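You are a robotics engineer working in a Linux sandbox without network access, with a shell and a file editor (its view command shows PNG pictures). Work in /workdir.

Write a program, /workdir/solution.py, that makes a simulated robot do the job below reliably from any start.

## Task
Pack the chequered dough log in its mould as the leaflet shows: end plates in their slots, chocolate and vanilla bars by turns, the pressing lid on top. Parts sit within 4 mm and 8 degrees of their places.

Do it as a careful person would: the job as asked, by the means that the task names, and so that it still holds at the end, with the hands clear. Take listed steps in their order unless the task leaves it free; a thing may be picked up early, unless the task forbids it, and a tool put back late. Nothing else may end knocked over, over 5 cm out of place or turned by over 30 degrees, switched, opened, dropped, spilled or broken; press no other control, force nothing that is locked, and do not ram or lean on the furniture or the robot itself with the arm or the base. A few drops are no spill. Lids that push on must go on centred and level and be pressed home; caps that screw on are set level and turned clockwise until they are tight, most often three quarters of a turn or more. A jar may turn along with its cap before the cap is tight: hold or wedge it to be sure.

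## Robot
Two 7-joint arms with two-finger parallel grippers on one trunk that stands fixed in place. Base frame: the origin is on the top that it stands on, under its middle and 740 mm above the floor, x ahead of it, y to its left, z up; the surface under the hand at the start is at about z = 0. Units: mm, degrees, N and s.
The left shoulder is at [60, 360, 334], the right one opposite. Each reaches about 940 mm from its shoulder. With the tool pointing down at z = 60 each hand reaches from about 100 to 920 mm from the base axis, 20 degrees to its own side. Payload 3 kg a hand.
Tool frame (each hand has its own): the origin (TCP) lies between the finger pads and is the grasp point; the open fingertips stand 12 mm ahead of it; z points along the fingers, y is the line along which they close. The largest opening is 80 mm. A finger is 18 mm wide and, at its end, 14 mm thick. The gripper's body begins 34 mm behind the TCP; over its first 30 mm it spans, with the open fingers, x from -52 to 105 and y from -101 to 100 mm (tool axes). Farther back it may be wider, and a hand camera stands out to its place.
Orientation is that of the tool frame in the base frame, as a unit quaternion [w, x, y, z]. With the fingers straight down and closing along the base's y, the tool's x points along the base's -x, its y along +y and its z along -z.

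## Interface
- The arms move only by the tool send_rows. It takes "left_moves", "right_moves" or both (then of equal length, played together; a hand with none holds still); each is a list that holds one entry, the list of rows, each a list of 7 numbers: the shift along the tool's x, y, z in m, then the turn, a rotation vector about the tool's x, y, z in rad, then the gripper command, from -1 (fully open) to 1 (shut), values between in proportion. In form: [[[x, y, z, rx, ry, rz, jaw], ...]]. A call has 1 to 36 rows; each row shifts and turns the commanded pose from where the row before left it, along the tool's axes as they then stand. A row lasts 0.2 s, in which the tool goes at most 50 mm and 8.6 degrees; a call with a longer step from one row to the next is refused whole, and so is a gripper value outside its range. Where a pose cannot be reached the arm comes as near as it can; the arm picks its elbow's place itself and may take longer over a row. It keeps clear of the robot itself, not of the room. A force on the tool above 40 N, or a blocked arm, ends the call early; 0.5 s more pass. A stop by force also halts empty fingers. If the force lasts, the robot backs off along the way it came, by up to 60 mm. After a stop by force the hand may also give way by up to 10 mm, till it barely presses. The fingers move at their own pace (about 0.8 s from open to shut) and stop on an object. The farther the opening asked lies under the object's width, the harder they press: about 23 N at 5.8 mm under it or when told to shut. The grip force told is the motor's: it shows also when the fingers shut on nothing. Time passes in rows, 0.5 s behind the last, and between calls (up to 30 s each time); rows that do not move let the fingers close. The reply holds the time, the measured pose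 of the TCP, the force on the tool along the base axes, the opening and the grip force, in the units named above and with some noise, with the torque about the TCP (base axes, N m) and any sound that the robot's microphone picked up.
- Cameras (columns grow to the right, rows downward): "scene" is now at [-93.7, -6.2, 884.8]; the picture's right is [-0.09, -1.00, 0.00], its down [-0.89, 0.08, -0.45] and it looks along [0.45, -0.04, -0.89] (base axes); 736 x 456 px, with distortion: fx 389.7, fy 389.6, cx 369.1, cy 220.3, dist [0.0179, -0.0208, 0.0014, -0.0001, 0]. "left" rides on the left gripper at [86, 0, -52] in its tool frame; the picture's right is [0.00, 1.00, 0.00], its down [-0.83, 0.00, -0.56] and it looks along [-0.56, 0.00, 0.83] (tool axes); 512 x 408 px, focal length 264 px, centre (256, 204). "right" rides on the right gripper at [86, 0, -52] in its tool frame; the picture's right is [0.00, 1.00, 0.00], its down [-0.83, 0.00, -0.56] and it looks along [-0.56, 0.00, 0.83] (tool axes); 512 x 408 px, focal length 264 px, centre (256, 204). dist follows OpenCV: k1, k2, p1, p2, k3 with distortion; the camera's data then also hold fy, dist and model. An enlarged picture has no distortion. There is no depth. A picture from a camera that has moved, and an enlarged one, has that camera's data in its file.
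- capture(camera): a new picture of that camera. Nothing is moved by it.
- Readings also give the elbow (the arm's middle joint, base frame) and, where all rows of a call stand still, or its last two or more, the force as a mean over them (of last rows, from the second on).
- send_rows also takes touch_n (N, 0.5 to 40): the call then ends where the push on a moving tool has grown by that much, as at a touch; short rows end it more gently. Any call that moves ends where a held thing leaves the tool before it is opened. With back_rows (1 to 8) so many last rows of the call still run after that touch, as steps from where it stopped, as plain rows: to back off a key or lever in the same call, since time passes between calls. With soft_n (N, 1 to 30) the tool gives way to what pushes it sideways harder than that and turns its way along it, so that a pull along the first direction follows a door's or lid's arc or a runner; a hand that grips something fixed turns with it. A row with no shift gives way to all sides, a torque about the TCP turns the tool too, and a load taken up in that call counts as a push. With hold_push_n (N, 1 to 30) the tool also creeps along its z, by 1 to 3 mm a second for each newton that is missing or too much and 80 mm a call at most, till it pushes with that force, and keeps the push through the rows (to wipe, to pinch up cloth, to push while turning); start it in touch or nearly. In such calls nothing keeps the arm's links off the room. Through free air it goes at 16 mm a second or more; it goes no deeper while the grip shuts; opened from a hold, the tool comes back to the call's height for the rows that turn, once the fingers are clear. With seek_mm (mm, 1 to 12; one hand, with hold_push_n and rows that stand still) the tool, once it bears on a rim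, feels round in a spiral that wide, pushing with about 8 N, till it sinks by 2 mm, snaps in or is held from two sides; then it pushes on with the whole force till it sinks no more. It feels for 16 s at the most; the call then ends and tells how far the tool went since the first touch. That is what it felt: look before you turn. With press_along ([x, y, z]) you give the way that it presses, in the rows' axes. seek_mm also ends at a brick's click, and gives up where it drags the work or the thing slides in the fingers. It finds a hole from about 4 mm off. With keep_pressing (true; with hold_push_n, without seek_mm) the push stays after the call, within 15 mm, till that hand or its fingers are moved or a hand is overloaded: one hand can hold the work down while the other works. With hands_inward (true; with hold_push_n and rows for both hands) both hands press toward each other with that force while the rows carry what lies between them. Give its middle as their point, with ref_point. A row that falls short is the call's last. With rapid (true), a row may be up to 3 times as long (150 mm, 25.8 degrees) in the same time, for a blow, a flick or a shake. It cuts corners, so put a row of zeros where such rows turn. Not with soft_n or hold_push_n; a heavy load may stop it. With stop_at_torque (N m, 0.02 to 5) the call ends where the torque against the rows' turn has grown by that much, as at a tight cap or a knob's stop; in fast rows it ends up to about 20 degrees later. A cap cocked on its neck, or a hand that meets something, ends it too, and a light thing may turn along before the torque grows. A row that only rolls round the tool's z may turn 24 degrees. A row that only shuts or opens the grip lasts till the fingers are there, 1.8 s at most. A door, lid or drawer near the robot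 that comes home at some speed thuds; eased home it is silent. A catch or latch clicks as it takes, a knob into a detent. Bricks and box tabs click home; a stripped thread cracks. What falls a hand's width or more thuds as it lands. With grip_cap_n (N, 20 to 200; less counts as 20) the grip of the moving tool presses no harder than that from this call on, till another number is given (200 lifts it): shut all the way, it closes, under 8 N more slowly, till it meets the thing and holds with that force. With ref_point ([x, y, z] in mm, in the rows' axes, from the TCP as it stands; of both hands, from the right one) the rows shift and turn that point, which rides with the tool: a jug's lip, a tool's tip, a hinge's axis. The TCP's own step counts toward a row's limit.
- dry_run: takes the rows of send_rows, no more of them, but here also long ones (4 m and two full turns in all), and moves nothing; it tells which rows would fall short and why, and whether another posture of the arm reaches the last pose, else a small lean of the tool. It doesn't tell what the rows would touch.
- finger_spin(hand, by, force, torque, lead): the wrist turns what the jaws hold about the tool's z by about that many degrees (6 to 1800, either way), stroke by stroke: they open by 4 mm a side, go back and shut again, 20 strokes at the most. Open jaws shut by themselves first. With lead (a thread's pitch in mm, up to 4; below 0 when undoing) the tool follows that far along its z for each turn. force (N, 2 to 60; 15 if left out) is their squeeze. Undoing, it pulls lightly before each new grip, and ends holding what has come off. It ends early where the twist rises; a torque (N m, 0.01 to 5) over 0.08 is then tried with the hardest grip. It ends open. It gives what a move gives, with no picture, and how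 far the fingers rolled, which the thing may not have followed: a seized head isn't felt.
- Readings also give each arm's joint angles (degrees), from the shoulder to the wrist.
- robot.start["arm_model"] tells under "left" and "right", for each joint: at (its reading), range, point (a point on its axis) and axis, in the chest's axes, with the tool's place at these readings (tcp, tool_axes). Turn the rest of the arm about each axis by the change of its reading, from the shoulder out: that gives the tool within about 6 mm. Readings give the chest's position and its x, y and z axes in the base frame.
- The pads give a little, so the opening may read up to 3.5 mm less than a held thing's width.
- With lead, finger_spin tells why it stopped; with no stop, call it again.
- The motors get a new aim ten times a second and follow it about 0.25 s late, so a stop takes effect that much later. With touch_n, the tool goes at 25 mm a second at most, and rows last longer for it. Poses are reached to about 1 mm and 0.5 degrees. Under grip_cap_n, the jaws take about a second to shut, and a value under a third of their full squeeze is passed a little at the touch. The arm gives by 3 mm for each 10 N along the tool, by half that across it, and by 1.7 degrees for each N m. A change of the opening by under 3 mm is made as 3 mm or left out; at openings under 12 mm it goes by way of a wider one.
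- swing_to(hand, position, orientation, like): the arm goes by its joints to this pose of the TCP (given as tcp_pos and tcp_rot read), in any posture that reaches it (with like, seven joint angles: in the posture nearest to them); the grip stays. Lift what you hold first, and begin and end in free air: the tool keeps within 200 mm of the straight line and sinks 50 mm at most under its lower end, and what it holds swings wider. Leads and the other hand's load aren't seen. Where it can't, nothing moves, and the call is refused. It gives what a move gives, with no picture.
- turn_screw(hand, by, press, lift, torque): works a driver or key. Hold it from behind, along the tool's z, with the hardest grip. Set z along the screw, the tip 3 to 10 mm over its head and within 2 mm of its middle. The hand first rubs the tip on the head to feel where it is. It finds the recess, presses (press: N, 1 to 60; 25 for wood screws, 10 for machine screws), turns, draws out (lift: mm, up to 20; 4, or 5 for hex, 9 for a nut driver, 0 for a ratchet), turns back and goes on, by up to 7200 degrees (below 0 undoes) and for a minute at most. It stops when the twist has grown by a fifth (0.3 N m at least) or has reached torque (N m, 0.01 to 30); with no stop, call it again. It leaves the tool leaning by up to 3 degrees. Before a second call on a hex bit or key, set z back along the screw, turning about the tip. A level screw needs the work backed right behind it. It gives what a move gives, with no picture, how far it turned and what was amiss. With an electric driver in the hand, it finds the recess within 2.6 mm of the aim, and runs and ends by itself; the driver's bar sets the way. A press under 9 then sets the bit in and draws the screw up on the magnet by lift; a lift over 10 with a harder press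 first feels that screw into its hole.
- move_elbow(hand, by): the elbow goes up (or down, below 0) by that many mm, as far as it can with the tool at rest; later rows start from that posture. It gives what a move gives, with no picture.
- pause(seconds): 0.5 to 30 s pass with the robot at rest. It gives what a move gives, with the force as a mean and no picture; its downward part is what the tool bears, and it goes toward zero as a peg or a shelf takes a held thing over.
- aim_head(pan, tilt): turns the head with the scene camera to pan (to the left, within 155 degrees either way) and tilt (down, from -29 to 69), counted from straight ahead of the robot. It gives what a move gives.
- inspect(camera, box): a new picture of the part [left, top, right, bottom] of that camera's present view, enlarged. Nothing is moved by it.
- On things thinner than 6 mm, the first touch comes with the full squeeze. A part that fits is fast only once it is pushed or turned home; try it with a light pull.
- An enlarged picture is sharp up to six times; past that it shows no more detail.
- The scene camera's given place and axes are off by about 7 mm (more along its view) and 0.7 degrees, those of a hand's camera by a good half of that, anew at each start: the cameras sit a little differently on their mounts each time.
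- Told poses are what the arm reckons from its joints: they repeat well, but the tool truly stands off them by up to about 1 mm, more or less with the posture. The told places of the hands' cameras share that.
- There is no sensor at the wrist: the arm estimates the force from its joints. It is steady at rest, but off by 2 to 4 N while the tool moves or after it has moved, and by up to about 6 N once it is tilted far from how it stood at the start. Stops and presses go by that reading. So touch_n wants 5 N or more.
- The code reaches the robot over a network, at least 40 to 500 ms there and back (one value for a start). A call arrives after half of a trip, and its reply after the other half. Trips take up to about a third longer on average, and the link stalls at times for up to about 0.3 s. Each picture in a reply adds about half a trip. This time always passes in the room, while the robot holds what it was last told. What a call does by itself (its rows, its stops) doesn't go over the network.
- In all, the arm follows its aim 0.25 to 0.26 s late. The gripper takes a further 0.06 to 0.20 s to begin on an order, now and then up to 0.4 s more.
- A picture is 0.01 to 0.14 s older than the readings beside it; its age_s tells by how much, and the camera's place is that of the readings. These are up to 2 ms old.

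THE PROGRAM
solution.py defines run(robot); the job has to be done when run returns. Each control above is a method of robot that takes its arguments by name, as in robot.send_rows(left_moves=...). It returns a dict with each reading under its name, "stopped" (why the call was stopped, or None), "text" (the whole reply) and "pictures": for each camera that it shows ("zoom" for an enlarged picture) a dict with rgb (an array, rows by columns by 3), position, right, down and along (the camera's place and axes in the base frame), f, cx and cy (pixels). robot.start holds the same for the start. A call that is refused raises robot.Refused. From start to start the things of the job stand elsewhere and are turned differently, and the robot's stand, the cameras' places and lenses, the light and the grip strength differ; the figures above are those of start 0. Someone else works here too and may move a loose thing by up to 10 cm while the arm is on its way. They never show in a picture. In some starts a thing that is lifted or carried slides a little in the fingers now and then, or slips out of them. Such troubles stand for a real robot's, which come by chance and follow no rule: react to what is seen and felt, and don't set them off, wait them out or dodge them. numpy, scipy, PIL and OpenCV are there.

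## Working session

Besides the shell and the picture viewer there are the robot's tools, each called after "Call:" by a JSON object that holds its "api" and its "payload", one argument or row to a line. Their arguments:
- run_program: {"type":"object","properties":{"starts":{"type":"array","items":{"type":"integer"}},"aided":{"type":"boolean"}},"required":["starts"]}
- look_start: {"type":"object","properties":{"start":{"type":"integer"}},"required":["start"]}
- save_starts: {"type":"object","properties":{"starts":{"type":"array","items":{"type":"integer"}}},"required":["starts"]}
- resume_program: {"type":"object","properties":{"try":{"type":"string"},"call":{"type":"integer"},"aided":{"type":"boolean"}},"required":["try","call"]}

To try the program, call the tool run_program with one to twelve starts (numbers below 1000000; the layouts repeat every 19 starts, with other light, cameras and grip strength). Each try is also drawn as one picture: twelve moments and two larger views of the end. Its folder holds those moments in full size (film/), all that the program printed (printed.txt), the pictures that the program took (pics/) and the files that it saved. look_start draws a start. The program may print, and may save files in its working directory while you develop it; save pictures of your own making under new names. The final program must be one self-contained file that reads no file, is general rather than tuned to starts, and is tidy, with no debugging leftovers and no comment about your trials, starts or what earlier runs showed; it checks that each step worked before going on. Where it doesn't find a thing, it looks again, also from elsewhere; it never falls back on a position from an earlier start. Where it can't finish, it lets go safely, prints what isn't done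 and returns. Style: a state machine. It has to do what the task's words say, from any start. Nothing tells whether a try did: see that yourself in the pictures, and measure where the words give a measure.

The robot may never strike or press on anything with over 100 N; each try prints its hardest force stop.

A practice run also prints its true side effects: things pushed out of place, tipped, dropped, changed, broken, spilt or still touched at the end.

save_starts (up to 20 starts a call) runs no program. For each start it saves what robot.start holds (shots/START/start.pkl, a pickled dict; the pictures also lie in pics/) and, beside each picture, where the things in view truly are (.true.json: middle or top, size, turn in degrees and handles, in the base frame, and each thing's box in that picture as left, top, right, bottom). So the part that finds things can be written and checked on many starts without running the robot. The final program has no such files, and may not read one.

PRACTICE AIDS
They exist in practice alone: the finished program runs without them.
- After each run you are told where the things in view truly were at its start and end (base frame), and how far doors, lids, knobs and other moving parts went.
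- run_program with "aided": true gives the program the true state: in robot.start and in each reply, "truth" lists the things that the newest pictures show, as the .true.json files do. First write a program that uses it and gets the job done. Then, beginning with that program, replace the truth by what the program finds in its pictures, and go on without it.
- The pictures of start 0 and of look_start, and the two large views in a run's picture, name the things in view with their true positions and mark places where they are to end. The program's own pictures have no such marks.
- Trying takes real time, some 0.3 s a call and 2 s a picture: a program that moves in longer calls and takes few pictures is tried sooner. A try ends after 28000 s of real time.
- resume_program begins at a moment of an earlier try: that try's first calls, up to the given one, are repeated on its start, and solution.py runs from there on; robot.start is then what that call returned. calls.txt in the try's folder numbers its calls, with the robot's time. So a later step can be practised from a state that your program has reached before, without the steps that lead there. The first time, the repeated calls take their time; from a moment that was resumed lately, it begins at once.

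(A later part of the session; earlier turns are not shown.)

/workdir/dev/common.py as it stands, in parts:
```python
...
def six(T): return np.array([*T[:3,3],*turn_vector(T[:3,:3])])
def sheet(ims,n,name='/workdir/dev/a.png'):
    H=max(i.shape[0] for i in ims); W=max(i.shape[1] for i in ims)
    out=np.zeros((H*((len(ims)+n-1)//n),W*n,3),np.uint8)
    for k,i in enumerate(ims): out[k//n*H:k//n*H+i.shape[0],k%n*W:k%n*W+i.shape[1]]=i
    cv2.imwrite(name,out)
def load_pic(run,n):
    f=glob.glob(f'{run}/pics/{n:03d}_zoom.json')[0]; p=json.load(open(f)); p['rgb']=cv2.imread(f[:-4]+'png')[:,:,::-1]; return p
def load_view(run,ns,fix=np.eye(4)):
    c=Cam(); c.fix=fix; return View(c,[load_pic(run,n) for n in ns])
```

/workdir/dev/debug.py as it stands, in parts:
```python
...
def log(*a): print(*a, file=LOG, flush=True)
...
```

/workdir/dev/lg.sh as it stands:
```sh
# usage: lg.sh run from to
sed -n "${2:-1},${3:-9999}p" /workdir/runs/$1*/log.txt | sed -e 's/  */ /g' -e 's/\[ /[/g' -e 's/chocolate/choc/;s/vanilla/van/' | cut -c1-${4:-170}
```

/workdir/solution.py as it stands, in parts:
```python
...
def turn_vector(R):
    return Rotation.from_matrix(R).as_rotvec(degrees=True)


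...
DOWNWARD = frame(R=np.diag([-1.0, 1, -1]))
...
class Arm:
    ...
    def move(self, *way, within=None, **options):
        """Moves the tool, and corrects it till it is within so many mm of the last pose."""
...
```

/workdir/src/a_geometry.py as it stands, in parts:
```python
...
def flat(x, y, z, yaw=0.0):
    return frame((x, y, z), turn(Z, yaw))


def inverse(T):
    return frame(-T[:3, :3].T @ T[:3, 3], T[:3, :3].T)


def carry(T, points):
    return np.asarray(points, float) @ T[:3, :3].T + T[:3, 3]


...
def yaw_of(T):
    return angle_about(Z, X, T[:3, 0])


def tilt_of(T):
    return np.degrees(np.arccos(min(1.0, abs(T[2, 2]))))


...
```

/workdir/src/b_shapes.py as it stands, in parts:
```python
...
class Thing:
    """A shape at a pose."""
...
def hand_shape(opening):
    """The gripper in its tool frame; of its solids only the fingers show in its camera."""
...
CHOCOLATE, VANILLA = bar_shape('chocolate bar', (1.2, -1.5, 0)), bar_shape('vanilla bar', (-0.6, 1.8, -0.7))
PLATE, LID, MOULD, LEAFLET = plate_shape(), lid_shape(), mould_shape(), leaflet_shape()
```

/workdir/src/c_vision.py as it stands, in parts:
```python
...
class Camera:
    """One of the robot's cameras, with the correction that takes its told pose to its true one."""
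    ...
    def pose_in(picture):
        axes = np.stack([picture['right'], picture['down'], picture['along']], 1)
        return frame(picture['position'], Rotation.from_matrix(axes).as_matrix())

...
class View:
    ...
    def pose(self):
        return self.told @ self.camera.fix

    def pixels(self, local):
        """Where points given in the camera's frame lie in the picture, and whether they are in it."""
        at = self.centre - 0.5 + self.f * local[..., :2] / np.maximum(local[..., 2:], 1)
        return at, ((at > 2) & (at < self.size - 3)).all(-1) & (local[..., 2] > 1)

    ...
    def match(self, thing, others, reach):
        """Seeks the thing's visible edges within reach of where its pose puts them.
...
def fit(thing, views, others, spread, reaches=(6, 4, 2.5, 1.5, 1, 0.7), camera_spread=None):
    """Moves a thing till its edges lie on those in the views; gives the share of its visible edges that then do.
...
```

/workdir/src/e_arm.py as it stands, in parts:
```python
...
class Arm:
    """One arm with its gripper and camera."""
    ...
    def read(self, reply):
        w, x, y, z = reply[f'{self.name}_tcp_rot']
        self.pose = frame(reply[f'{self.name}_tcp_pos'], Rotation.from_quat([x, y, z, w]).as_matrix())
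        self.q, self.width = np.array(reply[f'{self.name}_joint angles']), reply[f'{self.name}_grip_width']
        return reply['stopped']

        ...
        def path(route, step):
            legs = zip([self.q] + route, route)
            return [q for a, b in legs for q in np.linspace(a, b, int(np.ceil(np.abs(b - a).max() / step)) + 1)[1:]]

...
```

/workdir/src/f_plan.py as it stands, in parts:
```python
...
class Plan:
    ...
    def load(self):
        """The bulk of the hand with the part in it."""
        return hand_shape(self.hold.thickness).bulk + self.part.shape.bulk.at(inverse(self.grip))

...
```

```bash
cd /workdir && cat > dev/vs.py <<'E'
import sys,glob,cv2,numpy as np
run=glob.glob(f'/workdir/runs/{sys.argv[1]}*')[0]; n=int(sys.argv[2]); w=int(sys.argv[3])
ims=[]
for a in sys.argv[4:]:
    im=cv2.imread(f'{run}/v{int(a):03d}.jpg' if a[0]!='p' else glob.glob(f'{run}/pics/{int(a[1:]):03d}_*.png')[0]); im=cv2.resize(im,(w,int(w*im.shape[0]/im.shape[1])),interpolation=cv2.INTER_AREA if w<im.shape[1] else cv2.INTER_CUBIC)
    ims.append(cv2.putText(im,a,(5,22),0,.7,(0,255,255),2))
H=max(i.shape[0] for i in ims); out=np.zeros((H*((len(ims)+n-1)//n),w*n,3),np.uint8)
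for k,i in enumerate(ims): out[k//n*H:k//n*H+i.shape[0],k%n*w:k%n*w+w]=i
cv2.imwrite('/workdir/dev/a.png',out)
E
python dev/vs.py 018 2 900 115 176 170 130; sh dev/lg.sh 018 | awk '/^choose/{c++} c>=6' | grep -v " #.* to " | head -40
```

```text
choose #194 t=324 cpu=33 bar 3 of layer 1
 plan ('left', array([281.7, -176.7, 18.7]), array([0. , 0. , 13.5, 0. , 0. , 0. ]), 28, 0)
approach #194 t=324 cpu=33 bar 1 of layer 2
 #197 swing left [54. 6. 12. 129. -0. 43. 71.] off 7.1
 v200 settle van bar 0.96 at [283.3 -178.3 14.2] moved [1.5 -1.6 -4.5 -5.5 -3.1 0.3] err [2.3 -3.3 -4.8] -0.2 tilt 7.7/0 
 v200 settle pressing lid 0.78 at [415. -136. 31.7] moved [-1. -0.9 1.9 -0.3 0.4 -0.5] err [-1. -2. 3.7] -0.6 tilt 1.5/0 
 dry every row is in reach
 v203 settle van bar 0.90 at [281.5 -177.5 19.2] moved [-1.4 0.4 5.2 -2.3 2.6 -0.1] err [0.5 -2.5 0.2] -0.7 tilt 9.5/0 
grasp #203 t=339 cpu=35 bar 1 of layer 2
 v211 settle_held van bar 0.60 at [280.7 -175. 130. ] moved [0.2 0.1 -2. 0.1 -3.1 0.1] err [0.7 -0. 3. ] 0.8 tilt 9.7/6 
 !! Setback('the van bar is not in the fingers')
recover #211 t=350 cpu=35 bar 1 of layer 2
put_back #212 t=353 cpu=35 bar 1 of layer 2
search #217 t=364 cpu=35 bar 1 of layer 2
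 v225 settle choc bar 0.84 at [223.6 181.6 19.7] moved [-1.9 2.3 -0. 0.9 -0. 0.7] err [0.6 -0.4 1.7] -0.7 tilt 9.2/8 
 v225 settle van bar 0.94 at [284.9 -203. 19. ] moved [-2.9 1.5 -0. -0.1 0. 2.3] err [-0.1 0. -0. ] -0.7 tilt 0.1/90 
choose #225 t=370 cpu=39 bar 1 of layer 2
 plan ('left', array([226.6, -328.8, 19. ]), array([0. , 0. , 13.5, 0. , 0. , 180. ]), 28, 0)
approach #225 t=370 cpu=39 bar 1 of layer 2
 #227 swing left [69. 46. 9. 66. -6. 70. -65.] off 1.9
 v230 settle van bar 1.00 at [227.9 -329.5 12.5] moved [0.5 -1.6 -6.5 4.3 -2.4 4.7] err [-0.1 -0.5 -4.5] 0.3 tilt 6.8/11 
 dry every row is in reach
 v233 settle van bar 1.00 at [229.1 -330.1 17.7] moved [0.8 -0.7 5.3 2.4 -4.4 -0.4] err [1.1 -1.1 0.7] -0.7 tilt 11.3/11 
grasp #233 t=389 cpu=39 bar 1 of layer 2
 !! Setback('the left arm fell short')
recover #240 t=401 cpu=39 bar 1 of layer 2
 !! Setback('the left arm fell short')
recover #241 t=402 cpu=39 bar 1 of layer 2
 !! Setback('the left arm fell short')
recover #242 t=404 cpu=39 bar 1 of layer 2
 !! Setback('the left arm fell short')
recover #243 t=405 cpu=39 bar 1 of layer 2
 !! Setback('the left arm fell short')
recover #244 t=406 cpu=39 bar 1 of layer 2
 !! Setback('the left arm fell short')
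recover #245 t=407 cpu=39 bar 1 of layer 2
 !! Setback('the left arm fell short')
recover #246 t=408 cpu=39 bar 1 of layer 2
 !! Setback('the left arm fell short')
recover #247 t=409 cpu=39 bar 1 of layer 2
```

View /workdir/dev/a.png

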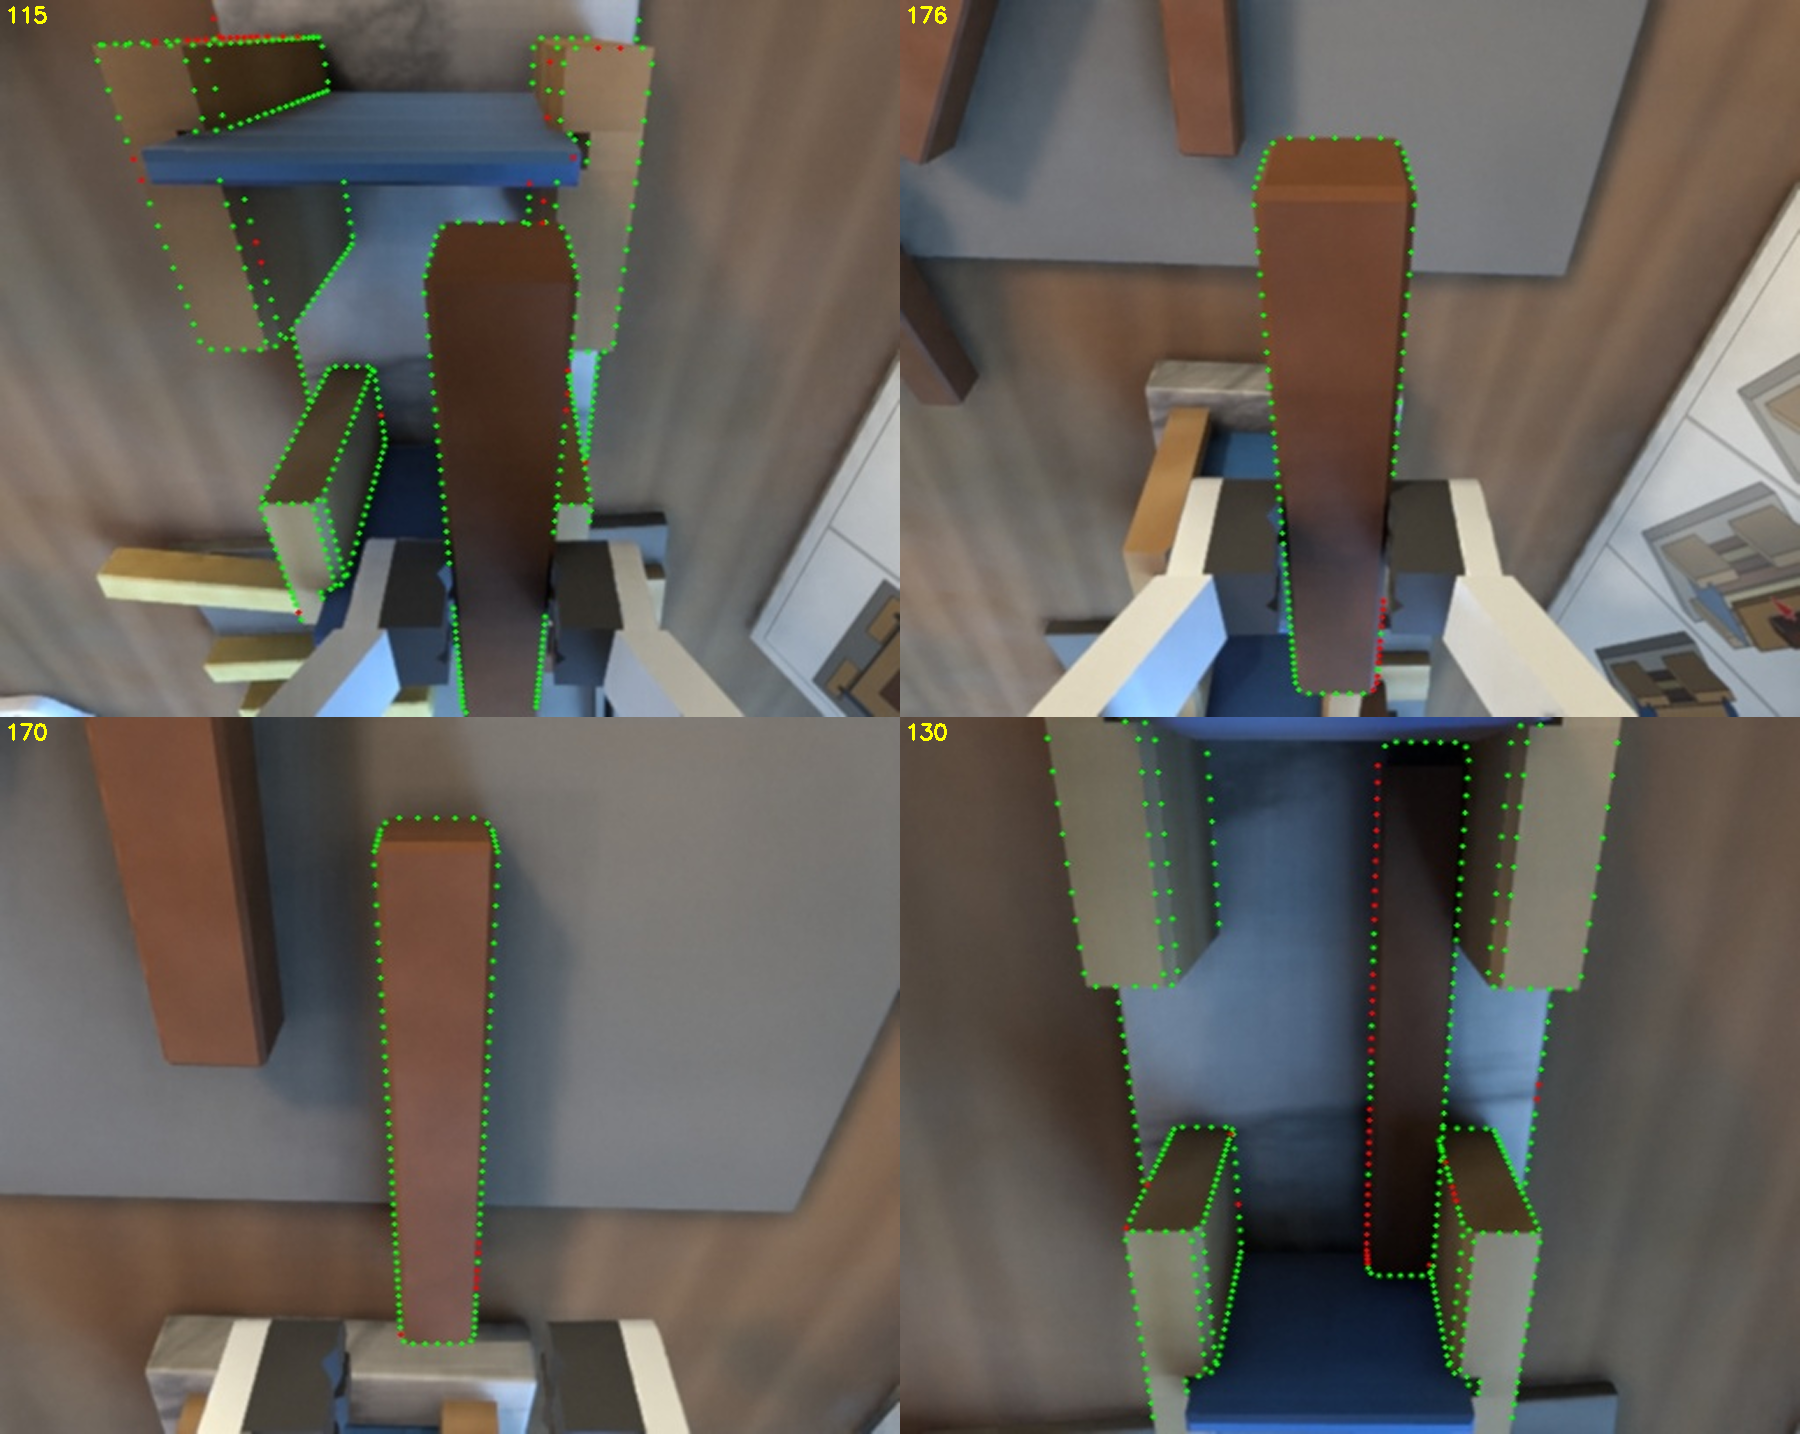

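```bash
cd /workdir && sh dev/lg.sh 018 | grep -E "#(20[3-9]|21[0-7]|23[3-9]|24[0-1]) .* to |STOPPED" | head -30
```

```text
 STOPPED send_rows stopped in row 1 (right hand): the force on the tool changed by as much as was asked; the commanded pose now lies on the row's line, as far along as th
 #204 l to [281. -171.7 54.2] off [-0.8 0.9 -1. ] [0.1 -0.3 0.3] F [0.6, 1.0, -0.8] w 27.9 0.0
 #205 l to [281. -171.7 54.2] off [0.3 -1. 0.9] [-0.1 0.2 -0.2] F [0.1, 1.3, -0.5] w 27.9 0.2
 #206 l to [281. -171.7 54.2] off [0.2 0.2 -0.2] [-0.1 0.2 -0.2] F [-0.5, 0.6, -0.1] w 27.9 0.1
 #207 l to [281.3 -175.3 32.5] off [-0.2 0.2 -0. ] [0.1 -0.2 0.3] F [-0.7, -0.9, 0.7] w 27.9 0.1
 #208 l to [281.1 -175.1 32.5] off [0. 0.1 0.2] [0. 0. 0.] F [-0.9, -1.2, 1.1] w 17.4 1.4
 #209 l to [281. -172. 52.2] off [0.4 0.1 -0.2] [0.1 0.2 -0.2] F [-1.2, 0.6, -0.4] w 17.2 0.3
 #210 l to [281. -172. 145.7] off [-0.7 -0.6 -0.4] [0.1 0.2 -0.2] F [-0.2, -0.3, -0.5] w 17.2 0.1
 #212 l to [280.3 -172.6 200. ] off [0.1 0.4 0.3] [0. -0.5 0. ] F [0.1, 0.0, -1.3] w 17.2 1.0
 #213 l to [281. -172. 145.7] off [-0.6 -0.4 -0.2] [-0.1 0.2 0.3] F [-1.6, 1.2, -0.3] w 17.2 0.8
 #214 l to [281.3 -175.3 57.5] off [0.8 0.2 0.3] [0.1 -0. 0.1] F [0.0, 0.2, -0.3] w 17.2 1.1
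 #215 l to [282.1 -175.1 57.8] off [0. 0.1 0.1] [0. -0.1 0. ] F [0.1, 0.3, -0.2] w 28.2 0.1
 #216 l to [282.1 -175. 82.9] off [0.2 -0.1 -0.3] [0. 0. 0.] F [0.5, 0.1, -1.0] w 28.2 0.0
 #217 l to [282.3 -175.1 152. ] off [-0.4 0.2 0. ] [0. 0. 0.] F [0.5, 0.4, -0.5] w 28.2 0.0
 #234 l to [229.4 -337. 52.5] off [-0.9 -0.3 0.4] [0.1 0.1 0.3] F [0.3, 0.0, 0.4] w 27.9 0.0
 #235 l to [229.4 -337. 52.5] off [-0.1 -0.2 -0.8] [0.1 0. -0.2] F [0.0, 0.3, -0.7] w 27.9 0.1
 #236 l to [229.4 -337. 52.5] off [-0. -0.3 0.3] [0.1 0. -0.2] F [0.1, -0.1, -1.2] w 27.9 0.0
 #237 l to [229.2 -332.7 31. ] off [0.2 0.7 -0.1] [0.1 0.1 0.3] F [-0.2, -0.6, -0.1] w 27.9 0.1
 #238 l to [229.4 -332. 30.9] off [0.1 -0.3 0.1] [0. 0. 0.] F [-0.7, -0.3, -0.2] w 17.4 1.1
 #239 l to [229.4 -336.6 50.6] off [-0.2 0.2 -0.4] [0.1 0. -0.2] F [-0.1, -0.7, -0.1] w 17.2 1.0
 #240 l to [229.4 -336.6 152.8] off [-0.4 0. -33.5] [-0.2 -0.2 -0.1] F [1.2, -0.2, -1.5] w 17.2 0.2
 #241 l to [229. -336.6 200. ] off [-0.1 0. -80.9] [0. 0. 0.] F [1.3, 0.0, -1.5] w 17.2 0.8
```

```bash
cd /workdir && grep correct_camera runs/018*/log.txt | cut -c1-200; cat >> dev/common.py <<'E'
def load_fits(run):
    run=glob.glob(f'/workdir/runs/{run}*')[0]; F=pickle.load(open(run+'/fits.pkl','rb'))
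    calls=[l.split() for l in open(run+'/calls.txt') if l[0].isdigit()]
    nums=sorted(int(os.path.basename(f)[:-10]) for f in glob.glob(run+'/pics/*_zoom.json'))
    ins=[int(c[0]) for c in calls if c[3]=='inspect']
    return run,F,dict(zip(ins,nums))
SH={s.name:s for s in(CHOCOLATE,VANILLA,PLATE,LID,MOULD,LEAFLET)}
def others_of(L): return [Thing(SH.get(n) or hand_shape(17),P) for n,P in L]
E
cat > dev/b1.py <<'E'
exec(open('/workdir/dev/common.py').read())
run,F,M=load_fits(sys.argv[1])
for n,name,sh,first,last,fix,oth in F:
    if name!='settle_held' or 'bar' not in sh: continue
    v=load_view(run,[M[n]],fix); O=others_of(oth)
    for P in(first,last):
        t=Thing(SH[sh],P); pts,ac,off,c,g=v.match(t,O,1.5); L=carry(inverse(P),pts); eye=carry(inverse(P),v.pose[:3,3]); s=np.sign(eye[0])
        G={'near':L[:,0]*s>58.4,'far':L[:,0]*s<-58.4}
        for a,b in((20,58),(-20,20),(-58,-20)):
            for y in(-1,1): G[f'{a}{"+-"[y<0]}']=(L[:,0]*s>a)&(L[:,0]*s<b)&(L[:,1]*y>0)
        print(n,sh[:4],(inverse(O[0].pose)@P)[:3,3],*[f'{k}:{np.median(off[m]):.2f}' for k,m in G.items() if m.any()])
E
python dev/b1.py 018
```

```text
   v14 correct_camera mould 0.92 at [370.1  50.1   0. ] moved [ 0.5  0.6 -0.  -0.   0.   0.2] err [0.1 0.1 0. ] 0.2 tilt 0.0/0 [ 0.3 -1.6 -1.8 -0.5  0.1 -0.1]
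   v25 correct_camera mould 0.92 at [370.7  49.2   0. ] moved [ 0.4 -0.8  0.  -0.   0.   0.1] err [ 0.7 -0.8  0. ] -0.2 tilt 0.0/0 [ 0.7 -1.1  6.  -0.  -0.1  0. ]
   v9 correct_camera mould 0.93 at [370.7  49.2   0. ] moved [-0.  0. -0. -0. -0.  0.] err [ 0.7 -0.8  0. ] -0.2 tilt 0.0/0 [-0.9 -3.  -4.7 -0.   0.2  0.2]
111 choc [ 0.   0.  13.5] near:0.16 far:-0.64 20-:0.64 20+:-1.66 -20-:0.74 -20+:-1.61 -58-:0.99 -58+:-1.61
111 choc [-0.63 -1.29 15.84] near:-0.03 far:0.17 20-:0.02 20+:0.02 -20-:-0.04 -20+:-0.14 -58-:-0.17 -58+:-0.25
115 choc [-0.63 -1.29 15.84] near:0.46 20-:-1.70 20+:0.75 -20-:-1.72 -20+:1.48 -58-:0.58 -58+:0.71
115 choc [-1.43  0.19 17.71] near:-0.02 far:0.53 20-:-0.02 20+:0.03 -20-:-0.05 -20+:0.30 -58-:-0.12 -58+:-0.13
117 choc [-1.43  0.19 17.71] near:-0.15 20-:-0.12 20+:0.03 -20-:-0.12 -20+:0.36 -58-:-0.28 -58+:-0.04
117 choc [-1.61  0.31 18.08] near:-0.03 20-:0.01 20+:-0.13 -20-:0.05 -20+:-0.07 -58-:-0.02 -58+:-0.05
144 vani [ 0.   0.  13.5] near:0.78 far:0.67 20-:-1.44 20+:0.14 -20-:-1.37 -20+:0.09 -58-:-1.07 -58+:0.00
144 vani [ 0.21  0.67 17.17] near:-0.03 far:0.03 20-:0.00 20+:0.00 -20-:-1.04 -20+:-0.04 -58-:-0.18 -58+:-0.10
149 vani [ 0.21  0.67 17.17] near:-0.80 20-:-0.01 20+:0.27 -20-:-0.93 -20+:0.14 -58-:-0.02 -58+:-0.08
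149 vani [-1.56  0.73 17.12] near:-0.04 20-:0.07 20+:0.02 -20-:-0.89 -20+:-0.03 -58-:-0.04 -58+:-0.03
176 choc [ 0.   0.  13.5] near:-0.59 far:0.06 20-:0.37 20+:-1.58 -20-:0.22 -20+:-1.41 -58-:-0.68 -58+:-0.95
176 choc [-2.02  0.85 16.16] near:-0.01 far:0.06 20-:0.01 20+:0.02 -20-:-0.12 -20+:-0.14 -58-:-1.26 -58+:-0.03
181 choc [-2.02  0.85 16.16] near:0.16 20-:-0.11 20+:0.13 -20-:-0.19 -20+:0.06 -58-:-1.36 -58+:-0.06
181 choc [-1.81  0.43 18.15] near:-0.03 far:0.53 20-:0.09 20+:0.01 -20-:-0.05 -20+:-0.08 -58-:-0.19 -58+:-0.02
183 choc [-1.81  0.43 18.15] near:0.17 20-:0.20 20+:-0.04 -20-:0.11 -20+:-0.12 -58-:-0.14 -58+:-0.24
183 choc [-1.38  0.51 18.43] near:-0.04 20-:0.03 20+:0.01 -20-:0.40 -20+:-0.04 -58-:-0.08 -58+:-0.02
211 vani [ 0.   0.  13.5] near:-0.17 far:0.39 20-:-0.71 20+:-0.30 -20-:-0.40 -20+:-0.64 -58-:-0.16 -58+:0.22
211 vani [-0.23  0.06 15.48] near:-0.17 far:-0.29 20-:0.01 20+:-1.21 -20-:0.03 -20+:-0.25 -58-:0.02 -58+:-0.03
```

```bash
cd /workdir && cat > dev/b2.py <<'E'
exec(open('/workdir/dev/common.py').read())
run,F,M=load_fits(sys.argv[1])
for n,name,sh,first,last,fix,oth in F:
    if n not in(135,138,167,170,200,203) or 'bar' not in sh or abs(last[2,3]-19)>6 or tilt_of(last)>10: continue
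    v=load_view(run,[M[n]],fix); O=others_of(oth)
    t=Thing(SH[sh],flat(*last[:2,3],19,yaw_of(last))); fit(t,[v],O,(5,5,.01,.01,.01,4),(3,2,1.5,1)); P=t.pose
    pts,ac,off,c,g=v.match(t,O,1.5); L=carry(inverse(P),pts); eye=carry(inverse(P),v.pose[:3,3]); s=np.sign(eye[0])
    G={'near':L[:,0]*s>58.4,'far':L[:,0]*s<-58.4}
    for a,b in((20,58),(-20,20),(-58,-20)):
        for y in(-1,1): G[f'{a}{"+-"[y<0]}']=(L[:,0]*s>a)&(L[:,0]*s<b)&(L[:,1]*y>0)
    print(n,sh[:4],P[:3,3],eye,*[f'{k}:{np.median(off[m]):.2f}' for k,m in G.items() if m.any()])
ims=[]
for n,name,sh,first,last,fix,oth in F:
    if n in(111,144,176,211):
        v=load_view(run,[M[n]],fix); O=others_of(oth); t=Thing(SH[sh],first)
        im=np.clip((v.rgb-8)*1.3,0,255).astype('u1')[:,:,::-1].copy(); im=cv2.resize(im,None,fx=2,fy=2,interpolation=cv2.INTER_CUBIC)
        for th,col in((t,(0,255,0)),(Thing(hand_shape(17.3),O[0].pose),(0,255,255))):
            for q in v.pixels(carry(inverse(v.pose)@th.pose,th.shape.edges.point))[0]: cv2.circle(im,tuple(((q*2+.5)*16).astype(int).tolist()),14,col,-1,cv2.LINE_AA,shift=4)
        c=v.pixels(carry(inverse(v.pose),first[:3,3]))[0]*2
        ims.append(im[:,int(c[0])-240:int(c[0])+240])
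sheet(ims,4)
E
python dev/b2.py 018
```

```text
135 vani [ 253.89 -106.98   19.  ] [-83.69  32.37 250.85] near:-0.88 far:-0.21 20-:-1.07 20+:-0.20 -20-:-0.63 -20+:-0.56 -58-:-0.28 -58+:-0.62
135 vani [ 281.7  -176.67   19.  ] [ 53.11  21.67 250.85] near:0.03 far:0.03 20-:-0.21 20+:-0.29 -20-:-0.23 -20+:-0.25 -58-:-0.19 -58+:-0.32
138 vani [ 253.88 -107.57   19.  ] [-89.93   2.99  94.66] near:0.02 far:0.13 20-:0.09 20+:0.06 -20-:0.12 -20+:0.10 -58-:0.09 -58+:0.10
167 choc [391.77 226.4   19.  ] [ 82.52 -44.92 248.61] near:-0.02 far:-0.85 20-:0.21 20+:0.21 -20-:0.24 -20+:0.21 -58-:0.29 -58+:0.61
167 choc [225.38 181.57  19.  ] [ 101.01 -221.97  248.61] near:-0.16 far:-0.53 20-:0.23 20+:0.45 -20-:0.12 -20+:0.15 -58-:-0.22 -58+:-0.33
170 choc [392.16 226.25  19.  ] [ 84.7   -0.58 107.15] near:0.03 far:0.14 20-:0.03 20+:0.08 -20-:0.10 -20+:0.02 -58-:-0.65 -58+:-0.12
200 vani [ 282.94 -178.64   19.  ] [-82.41  48.86 249.17] near:-0.08 far:-0.64 20-:-2.19 20+:0.03 -20-:-2.23 -20+:0.04 -58-:-2.22 -58+:-0.37
203 vani [ 281.41 -176.59   19.  ] [-85.66  10.96  94.  ] near:0.01 far:0.05 20-:-0.02 20+:-0.08 -20-:-0.02 -20+:-0.06 -58-:-0.03 -58+:-0.01
```

View /workdir/dev/a.png

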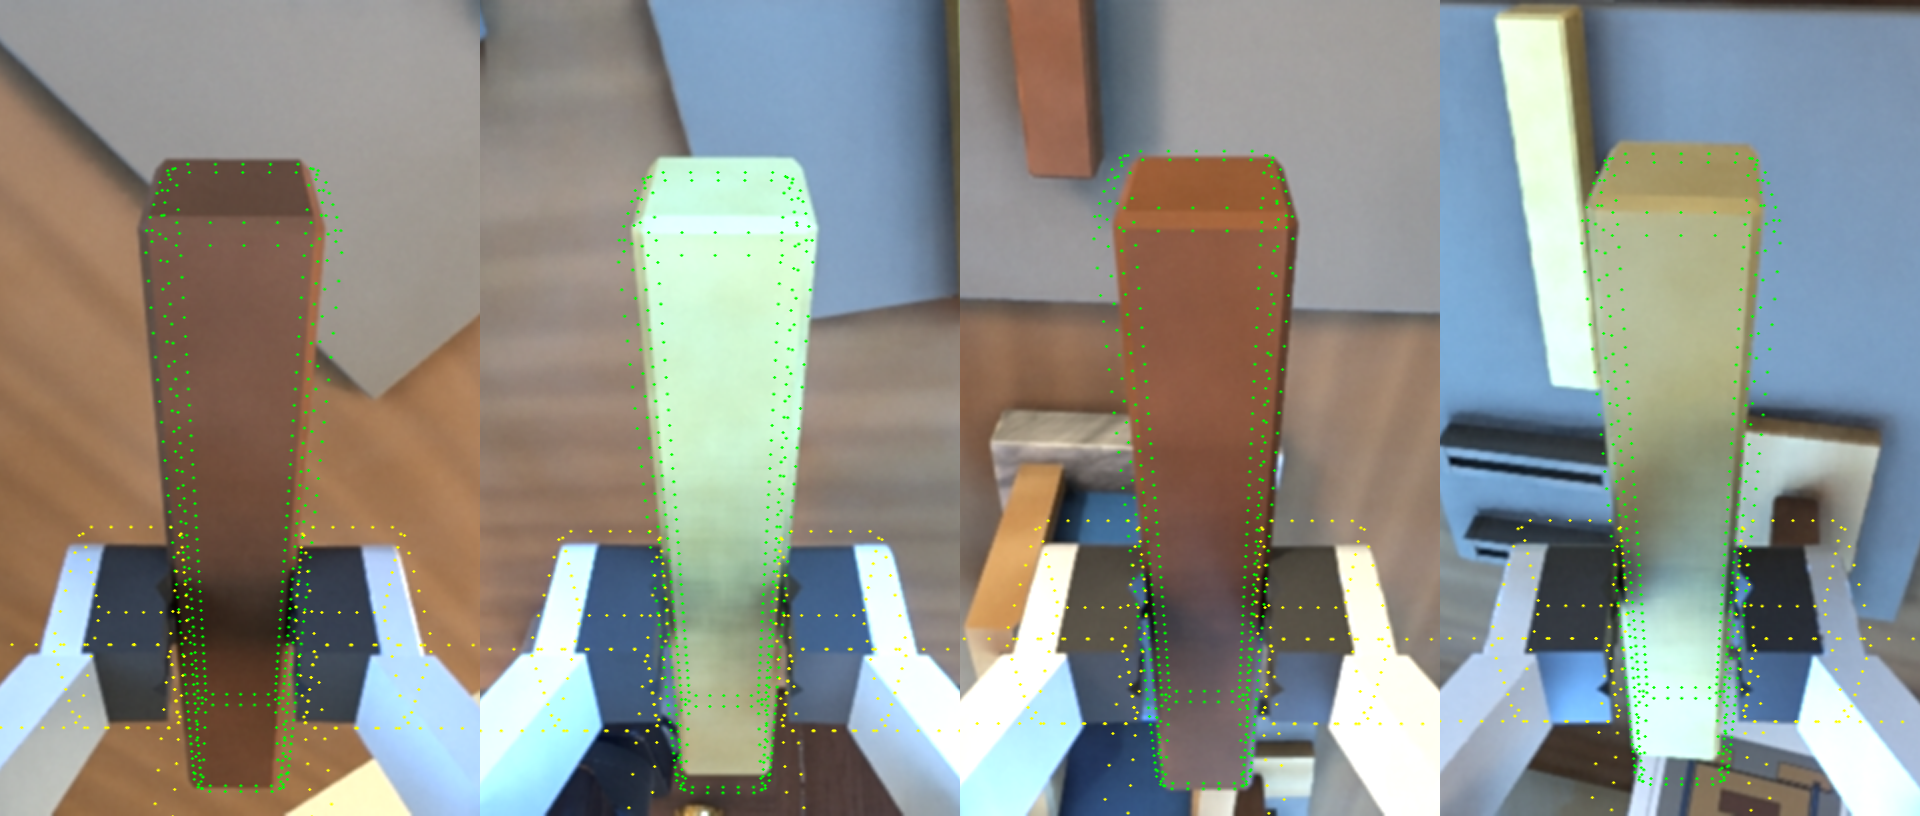

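```bash
cd /workdir && cat > dev/b3.py <<'E'
exec(open('/workdir/dev/common.py').read())
import re
run,F,M=load_fits(sys.argv[1])
st=pickle.load(open('shots/4/start.pkl','rb'))
class Rb: start=st
arms={h[0]:Arm(Rb,h) for h in('left','right')}
for l in open(run+'/log.txt'):
    m=re.match(r'\s+#(\d+) (.) to \[(.*?)\] off \[(.*?)\] \[(.*?)\]',l)
    if m and int(m[1])+1 in M:
        p=load_pic(run,M[int(m[1])+1]); T=Camera.pose_in(p)@inverse(arms[m[2]].mount)
        tg=np.array(m[3].split(),float); print(m[1],m[2],np.array(m[4].split(),float),T[:3,3]-tg,p['age_s'])
E
python dev/b3.py 018 | head -30; grep -n "def try_move" -B5 -A8 dev/lib0.py | head -40; grep -n "def move" -A22 dev/lib0.py | head -40
```

```text
13 r [-0.2  0.4 -0.5] [ 0.06  0.44 -0.06] 0.029
15 r [-0.1  0.2  0.5] [-0.02  0.36  0.74] 0.023
17 r [-0.4  0.6  0.5] [-0.07  0.36  1.07] 0.04
24 l [-0.   0.1 -0.3] [ 1.69 -0.08 -0.32] 0.042
26 l [-0.4 -0.3  0.9] [ 0.27 -0.37  1.16] 0.024
28 l [-0.2  0.1 -0.4] [-0.36 -1.17 -0.3 ] 0.021
35 r [ 0.   0.  -0.1] [ 0.06 -0.58 -0.15] 0.021
38 r [ 0.  -0.2 -0.3] [ 0.38 -0.7   0.46] 0.025
46 r [-0.8  0.3  0.6] [-0.62  0.09  0.49] 0.025
49 r [ 0.5  0.4 -0.2] [ 0.64 -0.13  0.12] 0.044
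60 r [ 0.3  0.3 -0.6] [ 0.7   0.45 -0.3 ] 0.023
65 r [0.1 0.  0.1] [ 0.27 -0.28  0.03] 0.018
68 r [ 0.6  0.6 -0.2] [ 0.47 -0.01 -0.3 ] 0.017
76 r [-0.3 -0.1 -1.1] [-0.24 -0.31 -0.36] 0.024
79 r [-0.1 -0.7 -0.2] [ 0.07 -0.94  0.12] 0.027
92 r [ 0.   0.2 -0.2] [ 0.67 -0.36 -0.11] 0.039
100 l [ 0.   0.  -0.1] [-0.23 -0.66  0.03] 0.039
103 l [ 1.3  0.3 -0.5] [ 0.65 -0.13 -0.64] 0.052
110 l [-0.4 -0.2 -0.4] [-0.58 -1.05 -0.63] 0.052
114 l [ 0.2 -0.1  0.1] [ 1.64 -0.11 -0.07] 0.02
116 l [-0.3 -0.2 -0.1] [ 1.2  -0.46 -0.39] 0.042
129 l [-0.5  0.4 -0.3] [ 1.73 -0.09 -0.01] 0.022
134 l [ 0.   0.  -0.1] [ 1.39 -1.68 -0.05] 0.048
137 l [0.3 0.7 0.2] [ 1.45 -0.97  0.4 ] 0.028
143 l [0.3 0.4 0. ] [ 1.73 -1.36 -0.35] 0.024
148 l [ 0.3  0.3 -0.7] [ 1.88  0.23 -0.51] 0.034
161 l [ 0.2 -0.5  0.1] [ 2.02 -0.73  0.12] 0.05
166 l [0. 0. 0.] [ 1.45 -0.14 -0.24] 0.035
169 l [1.  0.7 0.4] [2.51 0.59 0.4 ] 0.04
175 l [-0.4 -0.1 -0.7] [ 1.38 -0.76 -1.11] 0.046
```

```bash
cd /workdir && cat > dev/b4.py <<'E'
exec(open('/workdir/dev/common.py').read())
R={'left':[],'right':[]}
for i in range(38):
    class Rb: start=pickle.load(open(f'shots/{i}/start.pkl','rb'))
    for h in R: R[h].append(Arm(Rb,h).mount)
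for h in R:
    M=np.array(R[h]); S=np.array([six(inverse(M[0])@m) for m in M]); print(h,M[:,:3,3].mean(0),M[:,:3,3].std(0),S[:,3:].std(0)); print(M[:,:3,:3].mean(0).round(4).tolist()); print(M[[0,19,4,23,7,26],:3,3])
E
python dev/b4.py; cat dev/e3.py | head -30
```

```text
left [ 86.56   0.13 -51.53] [1.04 0.87 0.3 ] [0.06 0.05 0.06]
[[-0.0, -0.8269, -0.5623], [1.0, -0.0, -0.0001], [0.0001, -0.5623, 0.8269]]
[[ 87.2   -1.23 -51.6 ]
 [ 85.71   1.13 -51.53]
 [ 85.8   -0.7  -51.8 ]
 [ 85.3   -0.7  -51.6 ]
 [ 86.5   -0.93 -51.6 ]
 [ 85.1   -0.1  -51.6 ]]
right [ 86.44   0.02 -52.35] [0.41 0.23 0.45] [0.06 0.05 0.07]
[[-0.0001, -0.8268, -0.5625], [1.0, -0.0001, -0.0001], [0.0001, -0.5625, 0.8268]]
[[ 86.5   -0.23 -52.47]
 [ 86.6    0.2  -52.3 ]
 [ 86.2   -0.2  -52.4 ]
 [ 86.4    0.2  -52.3 ]
 [ 86.2   -0.53 -52.2 ]
 [ 86.2    0.   -52.6 ]]
def run(robot):
    b = Bot(robot)
    h = 'right'
    b.go('left', ([400, 360, 300], down(-45)))
    b.go(h, ([420, -250, 358], down(0)), ([379, -261, 200], down(86)))
    b.go(h, ([379, -261, 200], down(86)), hold=2)
    for d in ([.5, 0, 0], [1, 0, 0], [1.5, 0, 0], [1.5, .5, 0], [1.5, 1, 0], [0, 0, 0]):
        b.go(h, (np.array([379, -261, 200]) + d, down(86)), hold=1)
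    b.grip(h, 30)
    b.go(h, ([379, -261, 110], None), ([379, -261, 84], None), step=20)
    b.grip(h, 0)
    b.shot('p0', h)
    b.go(h, ([379, -261, 130], None), step=10)
    b.go(h, ([379, -261, 200], None), ([370, -14.5, 200], down(0)), hold=2)
    b.shot('p1', h)
    print(b.truth('plate'))
    b.go(h, ([370, -14.5, 166], None), hold=2)
    b.shot('p2', h)
    b.shot('p3', 'scene', (280, 150, 380, 245))
    print(b.truth('plate'))
    for z in (160, 156, 150, 130, 100, 90):
        r = b.go(h, ([370, -14.5, z], None), step=4, touch_n=8)
        if r['stopped']: break
    print(r['text'])
    print(b.truth('plate'))
    b.grip(h, 20)
    b.go(h, ([370, -14.5, 200], None))
    print(b.truth('plate'))
    b.shot('p4', h)
    # a bar
```

```bash
cd /workdir && grep -n "def go" -A24 dev/lib0.py | head -40; cp solution.py /tmp/keep.py; (cat src/*.py; cat <<'E'

np.set_printoptions(precision=2,suppress=True,linewidth=200)
def run(robot):
    a=Arm(robot,'right'); a.move(flat(370,-50,200,90)@DOWNWARD)
    r=robot.inspect(camera='right',box=[0,0,200,160]); print([k for k in r if 'left' not in k])
    P0=a.pose; c=np.zeros(3); out=[]
    def raw(d,n=1,z=0):
        global c
        a.read(robot.send_rows(right_moves=[[[*(np.array(d)/1000/n).tolist(),0,0,0,-1]]*n+[[0,0,0,0,0,0,-1]]*z]))
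    for d,z in [((0,0,5),0)]*5+[((0,0,-5),0)]*5+[((0,0,0),0)]*2+[((0,.5,0),0)]*6+[((0,-.5,0),0)]*6+[((0,0,10),3)]*4+[((0,0,-10),3)]*4:
        raw(d,1,z); c=c+d; E=inverse(P0)@a.pose; e1=E[:3,3]-c
        a.read(robot.pause(seconds=.5)); E=inverse(P0)@a.pose
        print(d,z,e1.round(1),(E[:3,3]-c).round(1),turn_vector(E[:3,:3]).round(1))
E
) > solution.py
```

```text
30:    def go(s, h, *way, step=40, turn=8, hold=0, **kw):
31-        rows = s.rows(h, way, step, turn, hold)
32-        for i in range(0, len(rows), 36):
33-            s.last = s.r.send_rows(**{h + '_moves': [rows[i:i + 36]]}, **kw)
34-            if s.last['stopped']: s.cmd[h] = s.pose(h); break
35-        p, R = s.pose(h); L = s.last
36-        print('go', h, np.round(way[-1][0], 1), 'err', np.round(p - way[-1][0], 1), np.round(np.degrees(Rot.from_matrix(R @ s.cmd[h][1].T).as_rotvec()), 2), 't', L['clock'], 'F', L[h + '_wrist_force'], 'M', L[h + '_moment'], 'w', L[h + '_grip_width'], L[h + '_grasp_force'], 'q', L[h + '_joint angles'], 'STOP ' + str(L['stopped']) if L['stopped'] else '')
37-        return s.last
38-    def grip(s, h, w, n=1, **kw):
39-        s.jaw[h] = float(np.clip(1 - w / 40, -1, 1))
40-        s.last = L = s.r.send_rows(**{h + '_moves': [[[0] * 6 + [s.jaw[h]]] * n]}, **kw)
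41-        print('grip', h, w, '->', L[h + '_grip_width'], L[h + '_grasp_force'], 'F', L[h + '_wrist_force'], L['stopped'])
42-    def shot(s, name, cam, box=None):
43-        r = s.r.capture(camera=cam) if box is None else s.r.inspect(camera=cam, box=[float(b) for b in box])
44-        pic = r['pictures']['zoom' if box is not None else cam]
45-        s.log.append(dict(name=name, cam=cam, pic=pic, left=s.pose('left'), right=s.pose('right'), truth=r.get('truth'), w=(s.last['left_grip_width'], s.last['right_grip_width'])))
46-        save(name, pic)
47-        return pic
48-    def dump(s):
49-        pickle.dump(s.log, open('log.pkl', 'wb'))
50-    def truth(s, name):
51-        return [t for t in s.r.capture(camera='scene')['truth'] if name in t['name']]
52-
53-def proj(pic, P):
54-    d = np.asarray(P, float) - pic['position']
```

Call:
{"api": "run_program", "payload": {
  "starts": [4],
  "aided": true
}}

```text
start 4: the program ran to its end; ended at 92 s after 66 calls; force stops 0; side effects: none; picture: runs/019_start4/film.png
truly, at the start (base frame, mm): chocolate dough bar middle [223.0, 182.0, 18.0], turned 91.0 degrees; vanilla dough bar middle [253.0, -107.0, 19.0], turned 172.0 degrees; chocolate dough bar middle [285.0, 294.0, 19.0], turned -121.0 degrees; vanilla dough bar middle [281.0, -175.0, 19.0], turned 6.0 degrees; chocolate dough bar middle [350.0, 306.0, 19.0], turned -89.0 degrees; vanilla dough bar middle [286.0, -229.0, 19.0], turned 6.0 degrees; chocolate dough bar middle [392.0, 227.0, 19.0], turned 94.0 degrees; vanilla dough bar middle [228.0, -329.0, 17.0], turned -138.0 degrees; chocolate dough bar middle [485.0, 327.0, 18.0], turned -131.0 degrees; end plate middle [398.0, -246.0, 51.0], turned -84.0 degrees;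 end plate middle [458.0, -240.0, 51.0], turned -84.0 degrees; pressing lid middle [416.0, -134.0, 28.0], turned 6.0 degrees; leaflet middle [646.0, 25.0, 133.0], turned -92.0 degrees; mould parts board middle [353.0, -195.0, 12.0], turned -84.0 degrees; log mould middle [370.0, 50.0, 43.0], turned -90.0 degrees; dough bar board middle [350.0, 306.0, 5.0], turned -89.0 degrees
truly, at the end (base frame, mm): chocolate dough bar middle [223.0, 182.0, 18.0], turned 91.0 degrees; vanilla dough bar middle [253.0, -107.0, 19.0], turned 172.0 degrees; chocolate dough bar middle [285.0, 294.0, 19.0], turned -121.0 degrees; vanilla dough bar middle [281.0, -175.0, 19.0], turned 6.0 degrees; chocolate dough bar middle [350.0, 306.0, 19.0], turned -89.0 degrees; vanilla dough bar middle [286.0, -229.0, 19.0], turned 6.0 degrees; chocolate dough bar middle [392.0, 227.0, 19.0], turned 94.0 degrees; vanilla dough bar middle [228.0, -329.0, 17.0], turned -138.0 degrees; chocolate dough bar middle [485.0, 327.0, 18.0], turned -131.0 degrees; end plate middle [398.0, -246.0, 51.0], turned -84.0 degrees; end plate middle [458.0, -240.0, 51.0], turned -84.0 degrees; pressing lid middle [416.0, -134.0, 28.0], turned 6.0 degrees; log mould middle [370.0, 50.0, 43.0], turned -90.0 degrees; mould parts board middle [353.0, -195.0, 12.0], turned -84.0 degrees; leaflet middle [646.0, 25.0, 133.0], turned -92.0 degrees; dough bar board middle [350.0, 306.0, 5.0], turned -89.0 degrees
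['stopped', 'text', '2.55 times; it has an f, cx and cy of its own', 'truth', 'pictures']
(0, 0, 5) 0 [-0.2 -0.4 -0.4] [-0.2 -0.3 -0.6] [-0.1  0.1  0.2]
(0, 0, 5) 0 [ 0.1 -0.3  0.1] [ 0.5 -0.3 -0.1] [-0.1  0.1  0.2]
(0, 0, 5) 0 [ 0.3 -0.4  0.2] [ 0.4 -0.3  0.1] [-0.1  0.1  0.2]
(0, 0, 5) 0 [ 0.2 -0.4 -0.2] [ 0.2 -0.4 -0.2] [-0.1  0.1  0.2]
(0, 0, 5) 0 [-0.1 -0.5 -0.4] [ 0.  -0.4 -0.2] [-0.1  0.1  0.2]
(0, 0, -5) 0 [ 0.1 -0.2 -0.1] [ 0.  -0.3 -0.1] [-0.1  0.1  0.2]
(0, 0, -5) 0 [ 0.3 -0.7 -0.4] [ 0.4 -0.5  0. ] [-0.1  0.1  0.2]
(0, 0, -5) 0 [ 0.6 -0.2 -0.2] [ 0.5 -0.3 -0.2] [-0.1  0.1  0.2]
(0, 0, -5) 0 [ 0.6 -0.3 -0.2] [ 0.7 -0.2  0.1] [-0.1  0.1  0.2]
(0, 0, -5) 0 [-0.1 -0.3 -0.6] [ 0.1 -0.4 -0.5] [-0.1  0.1  0.2]
(0, 0, 0) 0 [ 0.1 -0.4 -0.5] [ 0.1 -0.4 -0.5] [-0.1  0.1  0.2]
(0, 0, 0) 0 [ 0.1 -0.4 -0.5] [ 0.1 -0.4 -0.5] [-0.1  0.1  0.2]
(0, 0.5, 0) 0 [ 0.1 -0.9 -0.5] [ 0.1 -0.9 -0.5] [-0.1  0.1  0.2]
(0, 0.5, 0) 0 [ 0.2 -0.3 -0.2] [ 0.2 -0.4 -0.2] [-0.1  0.1  0.2]
(0, 0.5, 0) 0 [ 0.2 -0.9 -0.2] [ 0.2 -0.9 -0.2] [-0.1  0.1  0.2]
(0, 0.5, 0) 0 [ 0.1 -0.  -0.3] [ 0.1 -0.1 -0.3] [-0.1  0.1  0.2]
(0, 0.5, 0) 0 [ 0.1 -0.6 -0.3] [ 0.1 -0.6 -0.3] [-0.1  0.1  0.2]
(0, 0.5, 0) 0 [ 0.2 -0.2 -0.2] [ 0.2 -0.3 -0.3] [-0.1  0.1  0.2]
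(0, -0.5, 0) 0 [ 0.2  0.2 -0.3] [ 0.2  0.2 -0.3] [-0.1  0.1  0.2]
(0, -0.5, 0) 0 [ 0.2 -0.4 -0.2] [ 0.2 -0.3 -0.1] [-0.1  0.1  0.2]
(0, -0.5, 0) 0 [ 0.2  0.2 -0.1] [ 0.2  0.2 -0.1] [-0.1  0.1  0.2]
(0, -0.5, 0) 0 [ 0.1 -0.4 -0.2] [ 0.1 -0.3 -0.2] [-0.1  0.1  0.2]
(0, -0.5, 0) 0 [ 0.1  0.2 -0.2] [ 0.1  0.2 -0.2] [-0.1  0.1  0.2]
(0, -0.5, 0) 0 [ 0.2 -0.5 -0.2] [ 0.2 -0.4 -0.2] [-0.1  0.1  0.2]
(0, 0, 10) 3 [ 0.4 -0.2  0. ] [ 0.4 -0.3 -0.1] [-0.1  0.1  0.2]
(0, 0, 10) 3 [ 0.2 -0.  -0.1] [ 0.2 -0.  -0.1] [-0.1  0.1  0.2]
(0, 0, 10) 3 [ 0.1 -0.1 -0.7] [ 0.1 -0.1 -0.7] [-0.1  0.1  0.2]
(0, 0, 10) 3 [ 0.1  0.1 -0.2] [ 0.1  0.1 -0.2] [-0.1  0.1  0.2]
(0, 0, -10) 3 [ 0.5 -0.1 -0.5] [ 0.5 -0.1 -0.5] [-0.1  0.1  0.2]
(0, 0, -10) 3 [ 0.3 -0.  -0.4] [ 0.3  0.1 -0.4] [-0.1  0.1  0.2]
(0, 0, -10) 3 [ 0.4 -0.1 -0.1] [ 0.4 -0.1 -0.1] [-0.1  0.1  0.2]
(0, 0, -10) 3 [ 0.7  0.  -0.3] [ 0.7  0.  -0.3] [-0.1  0.1  0.2]
```

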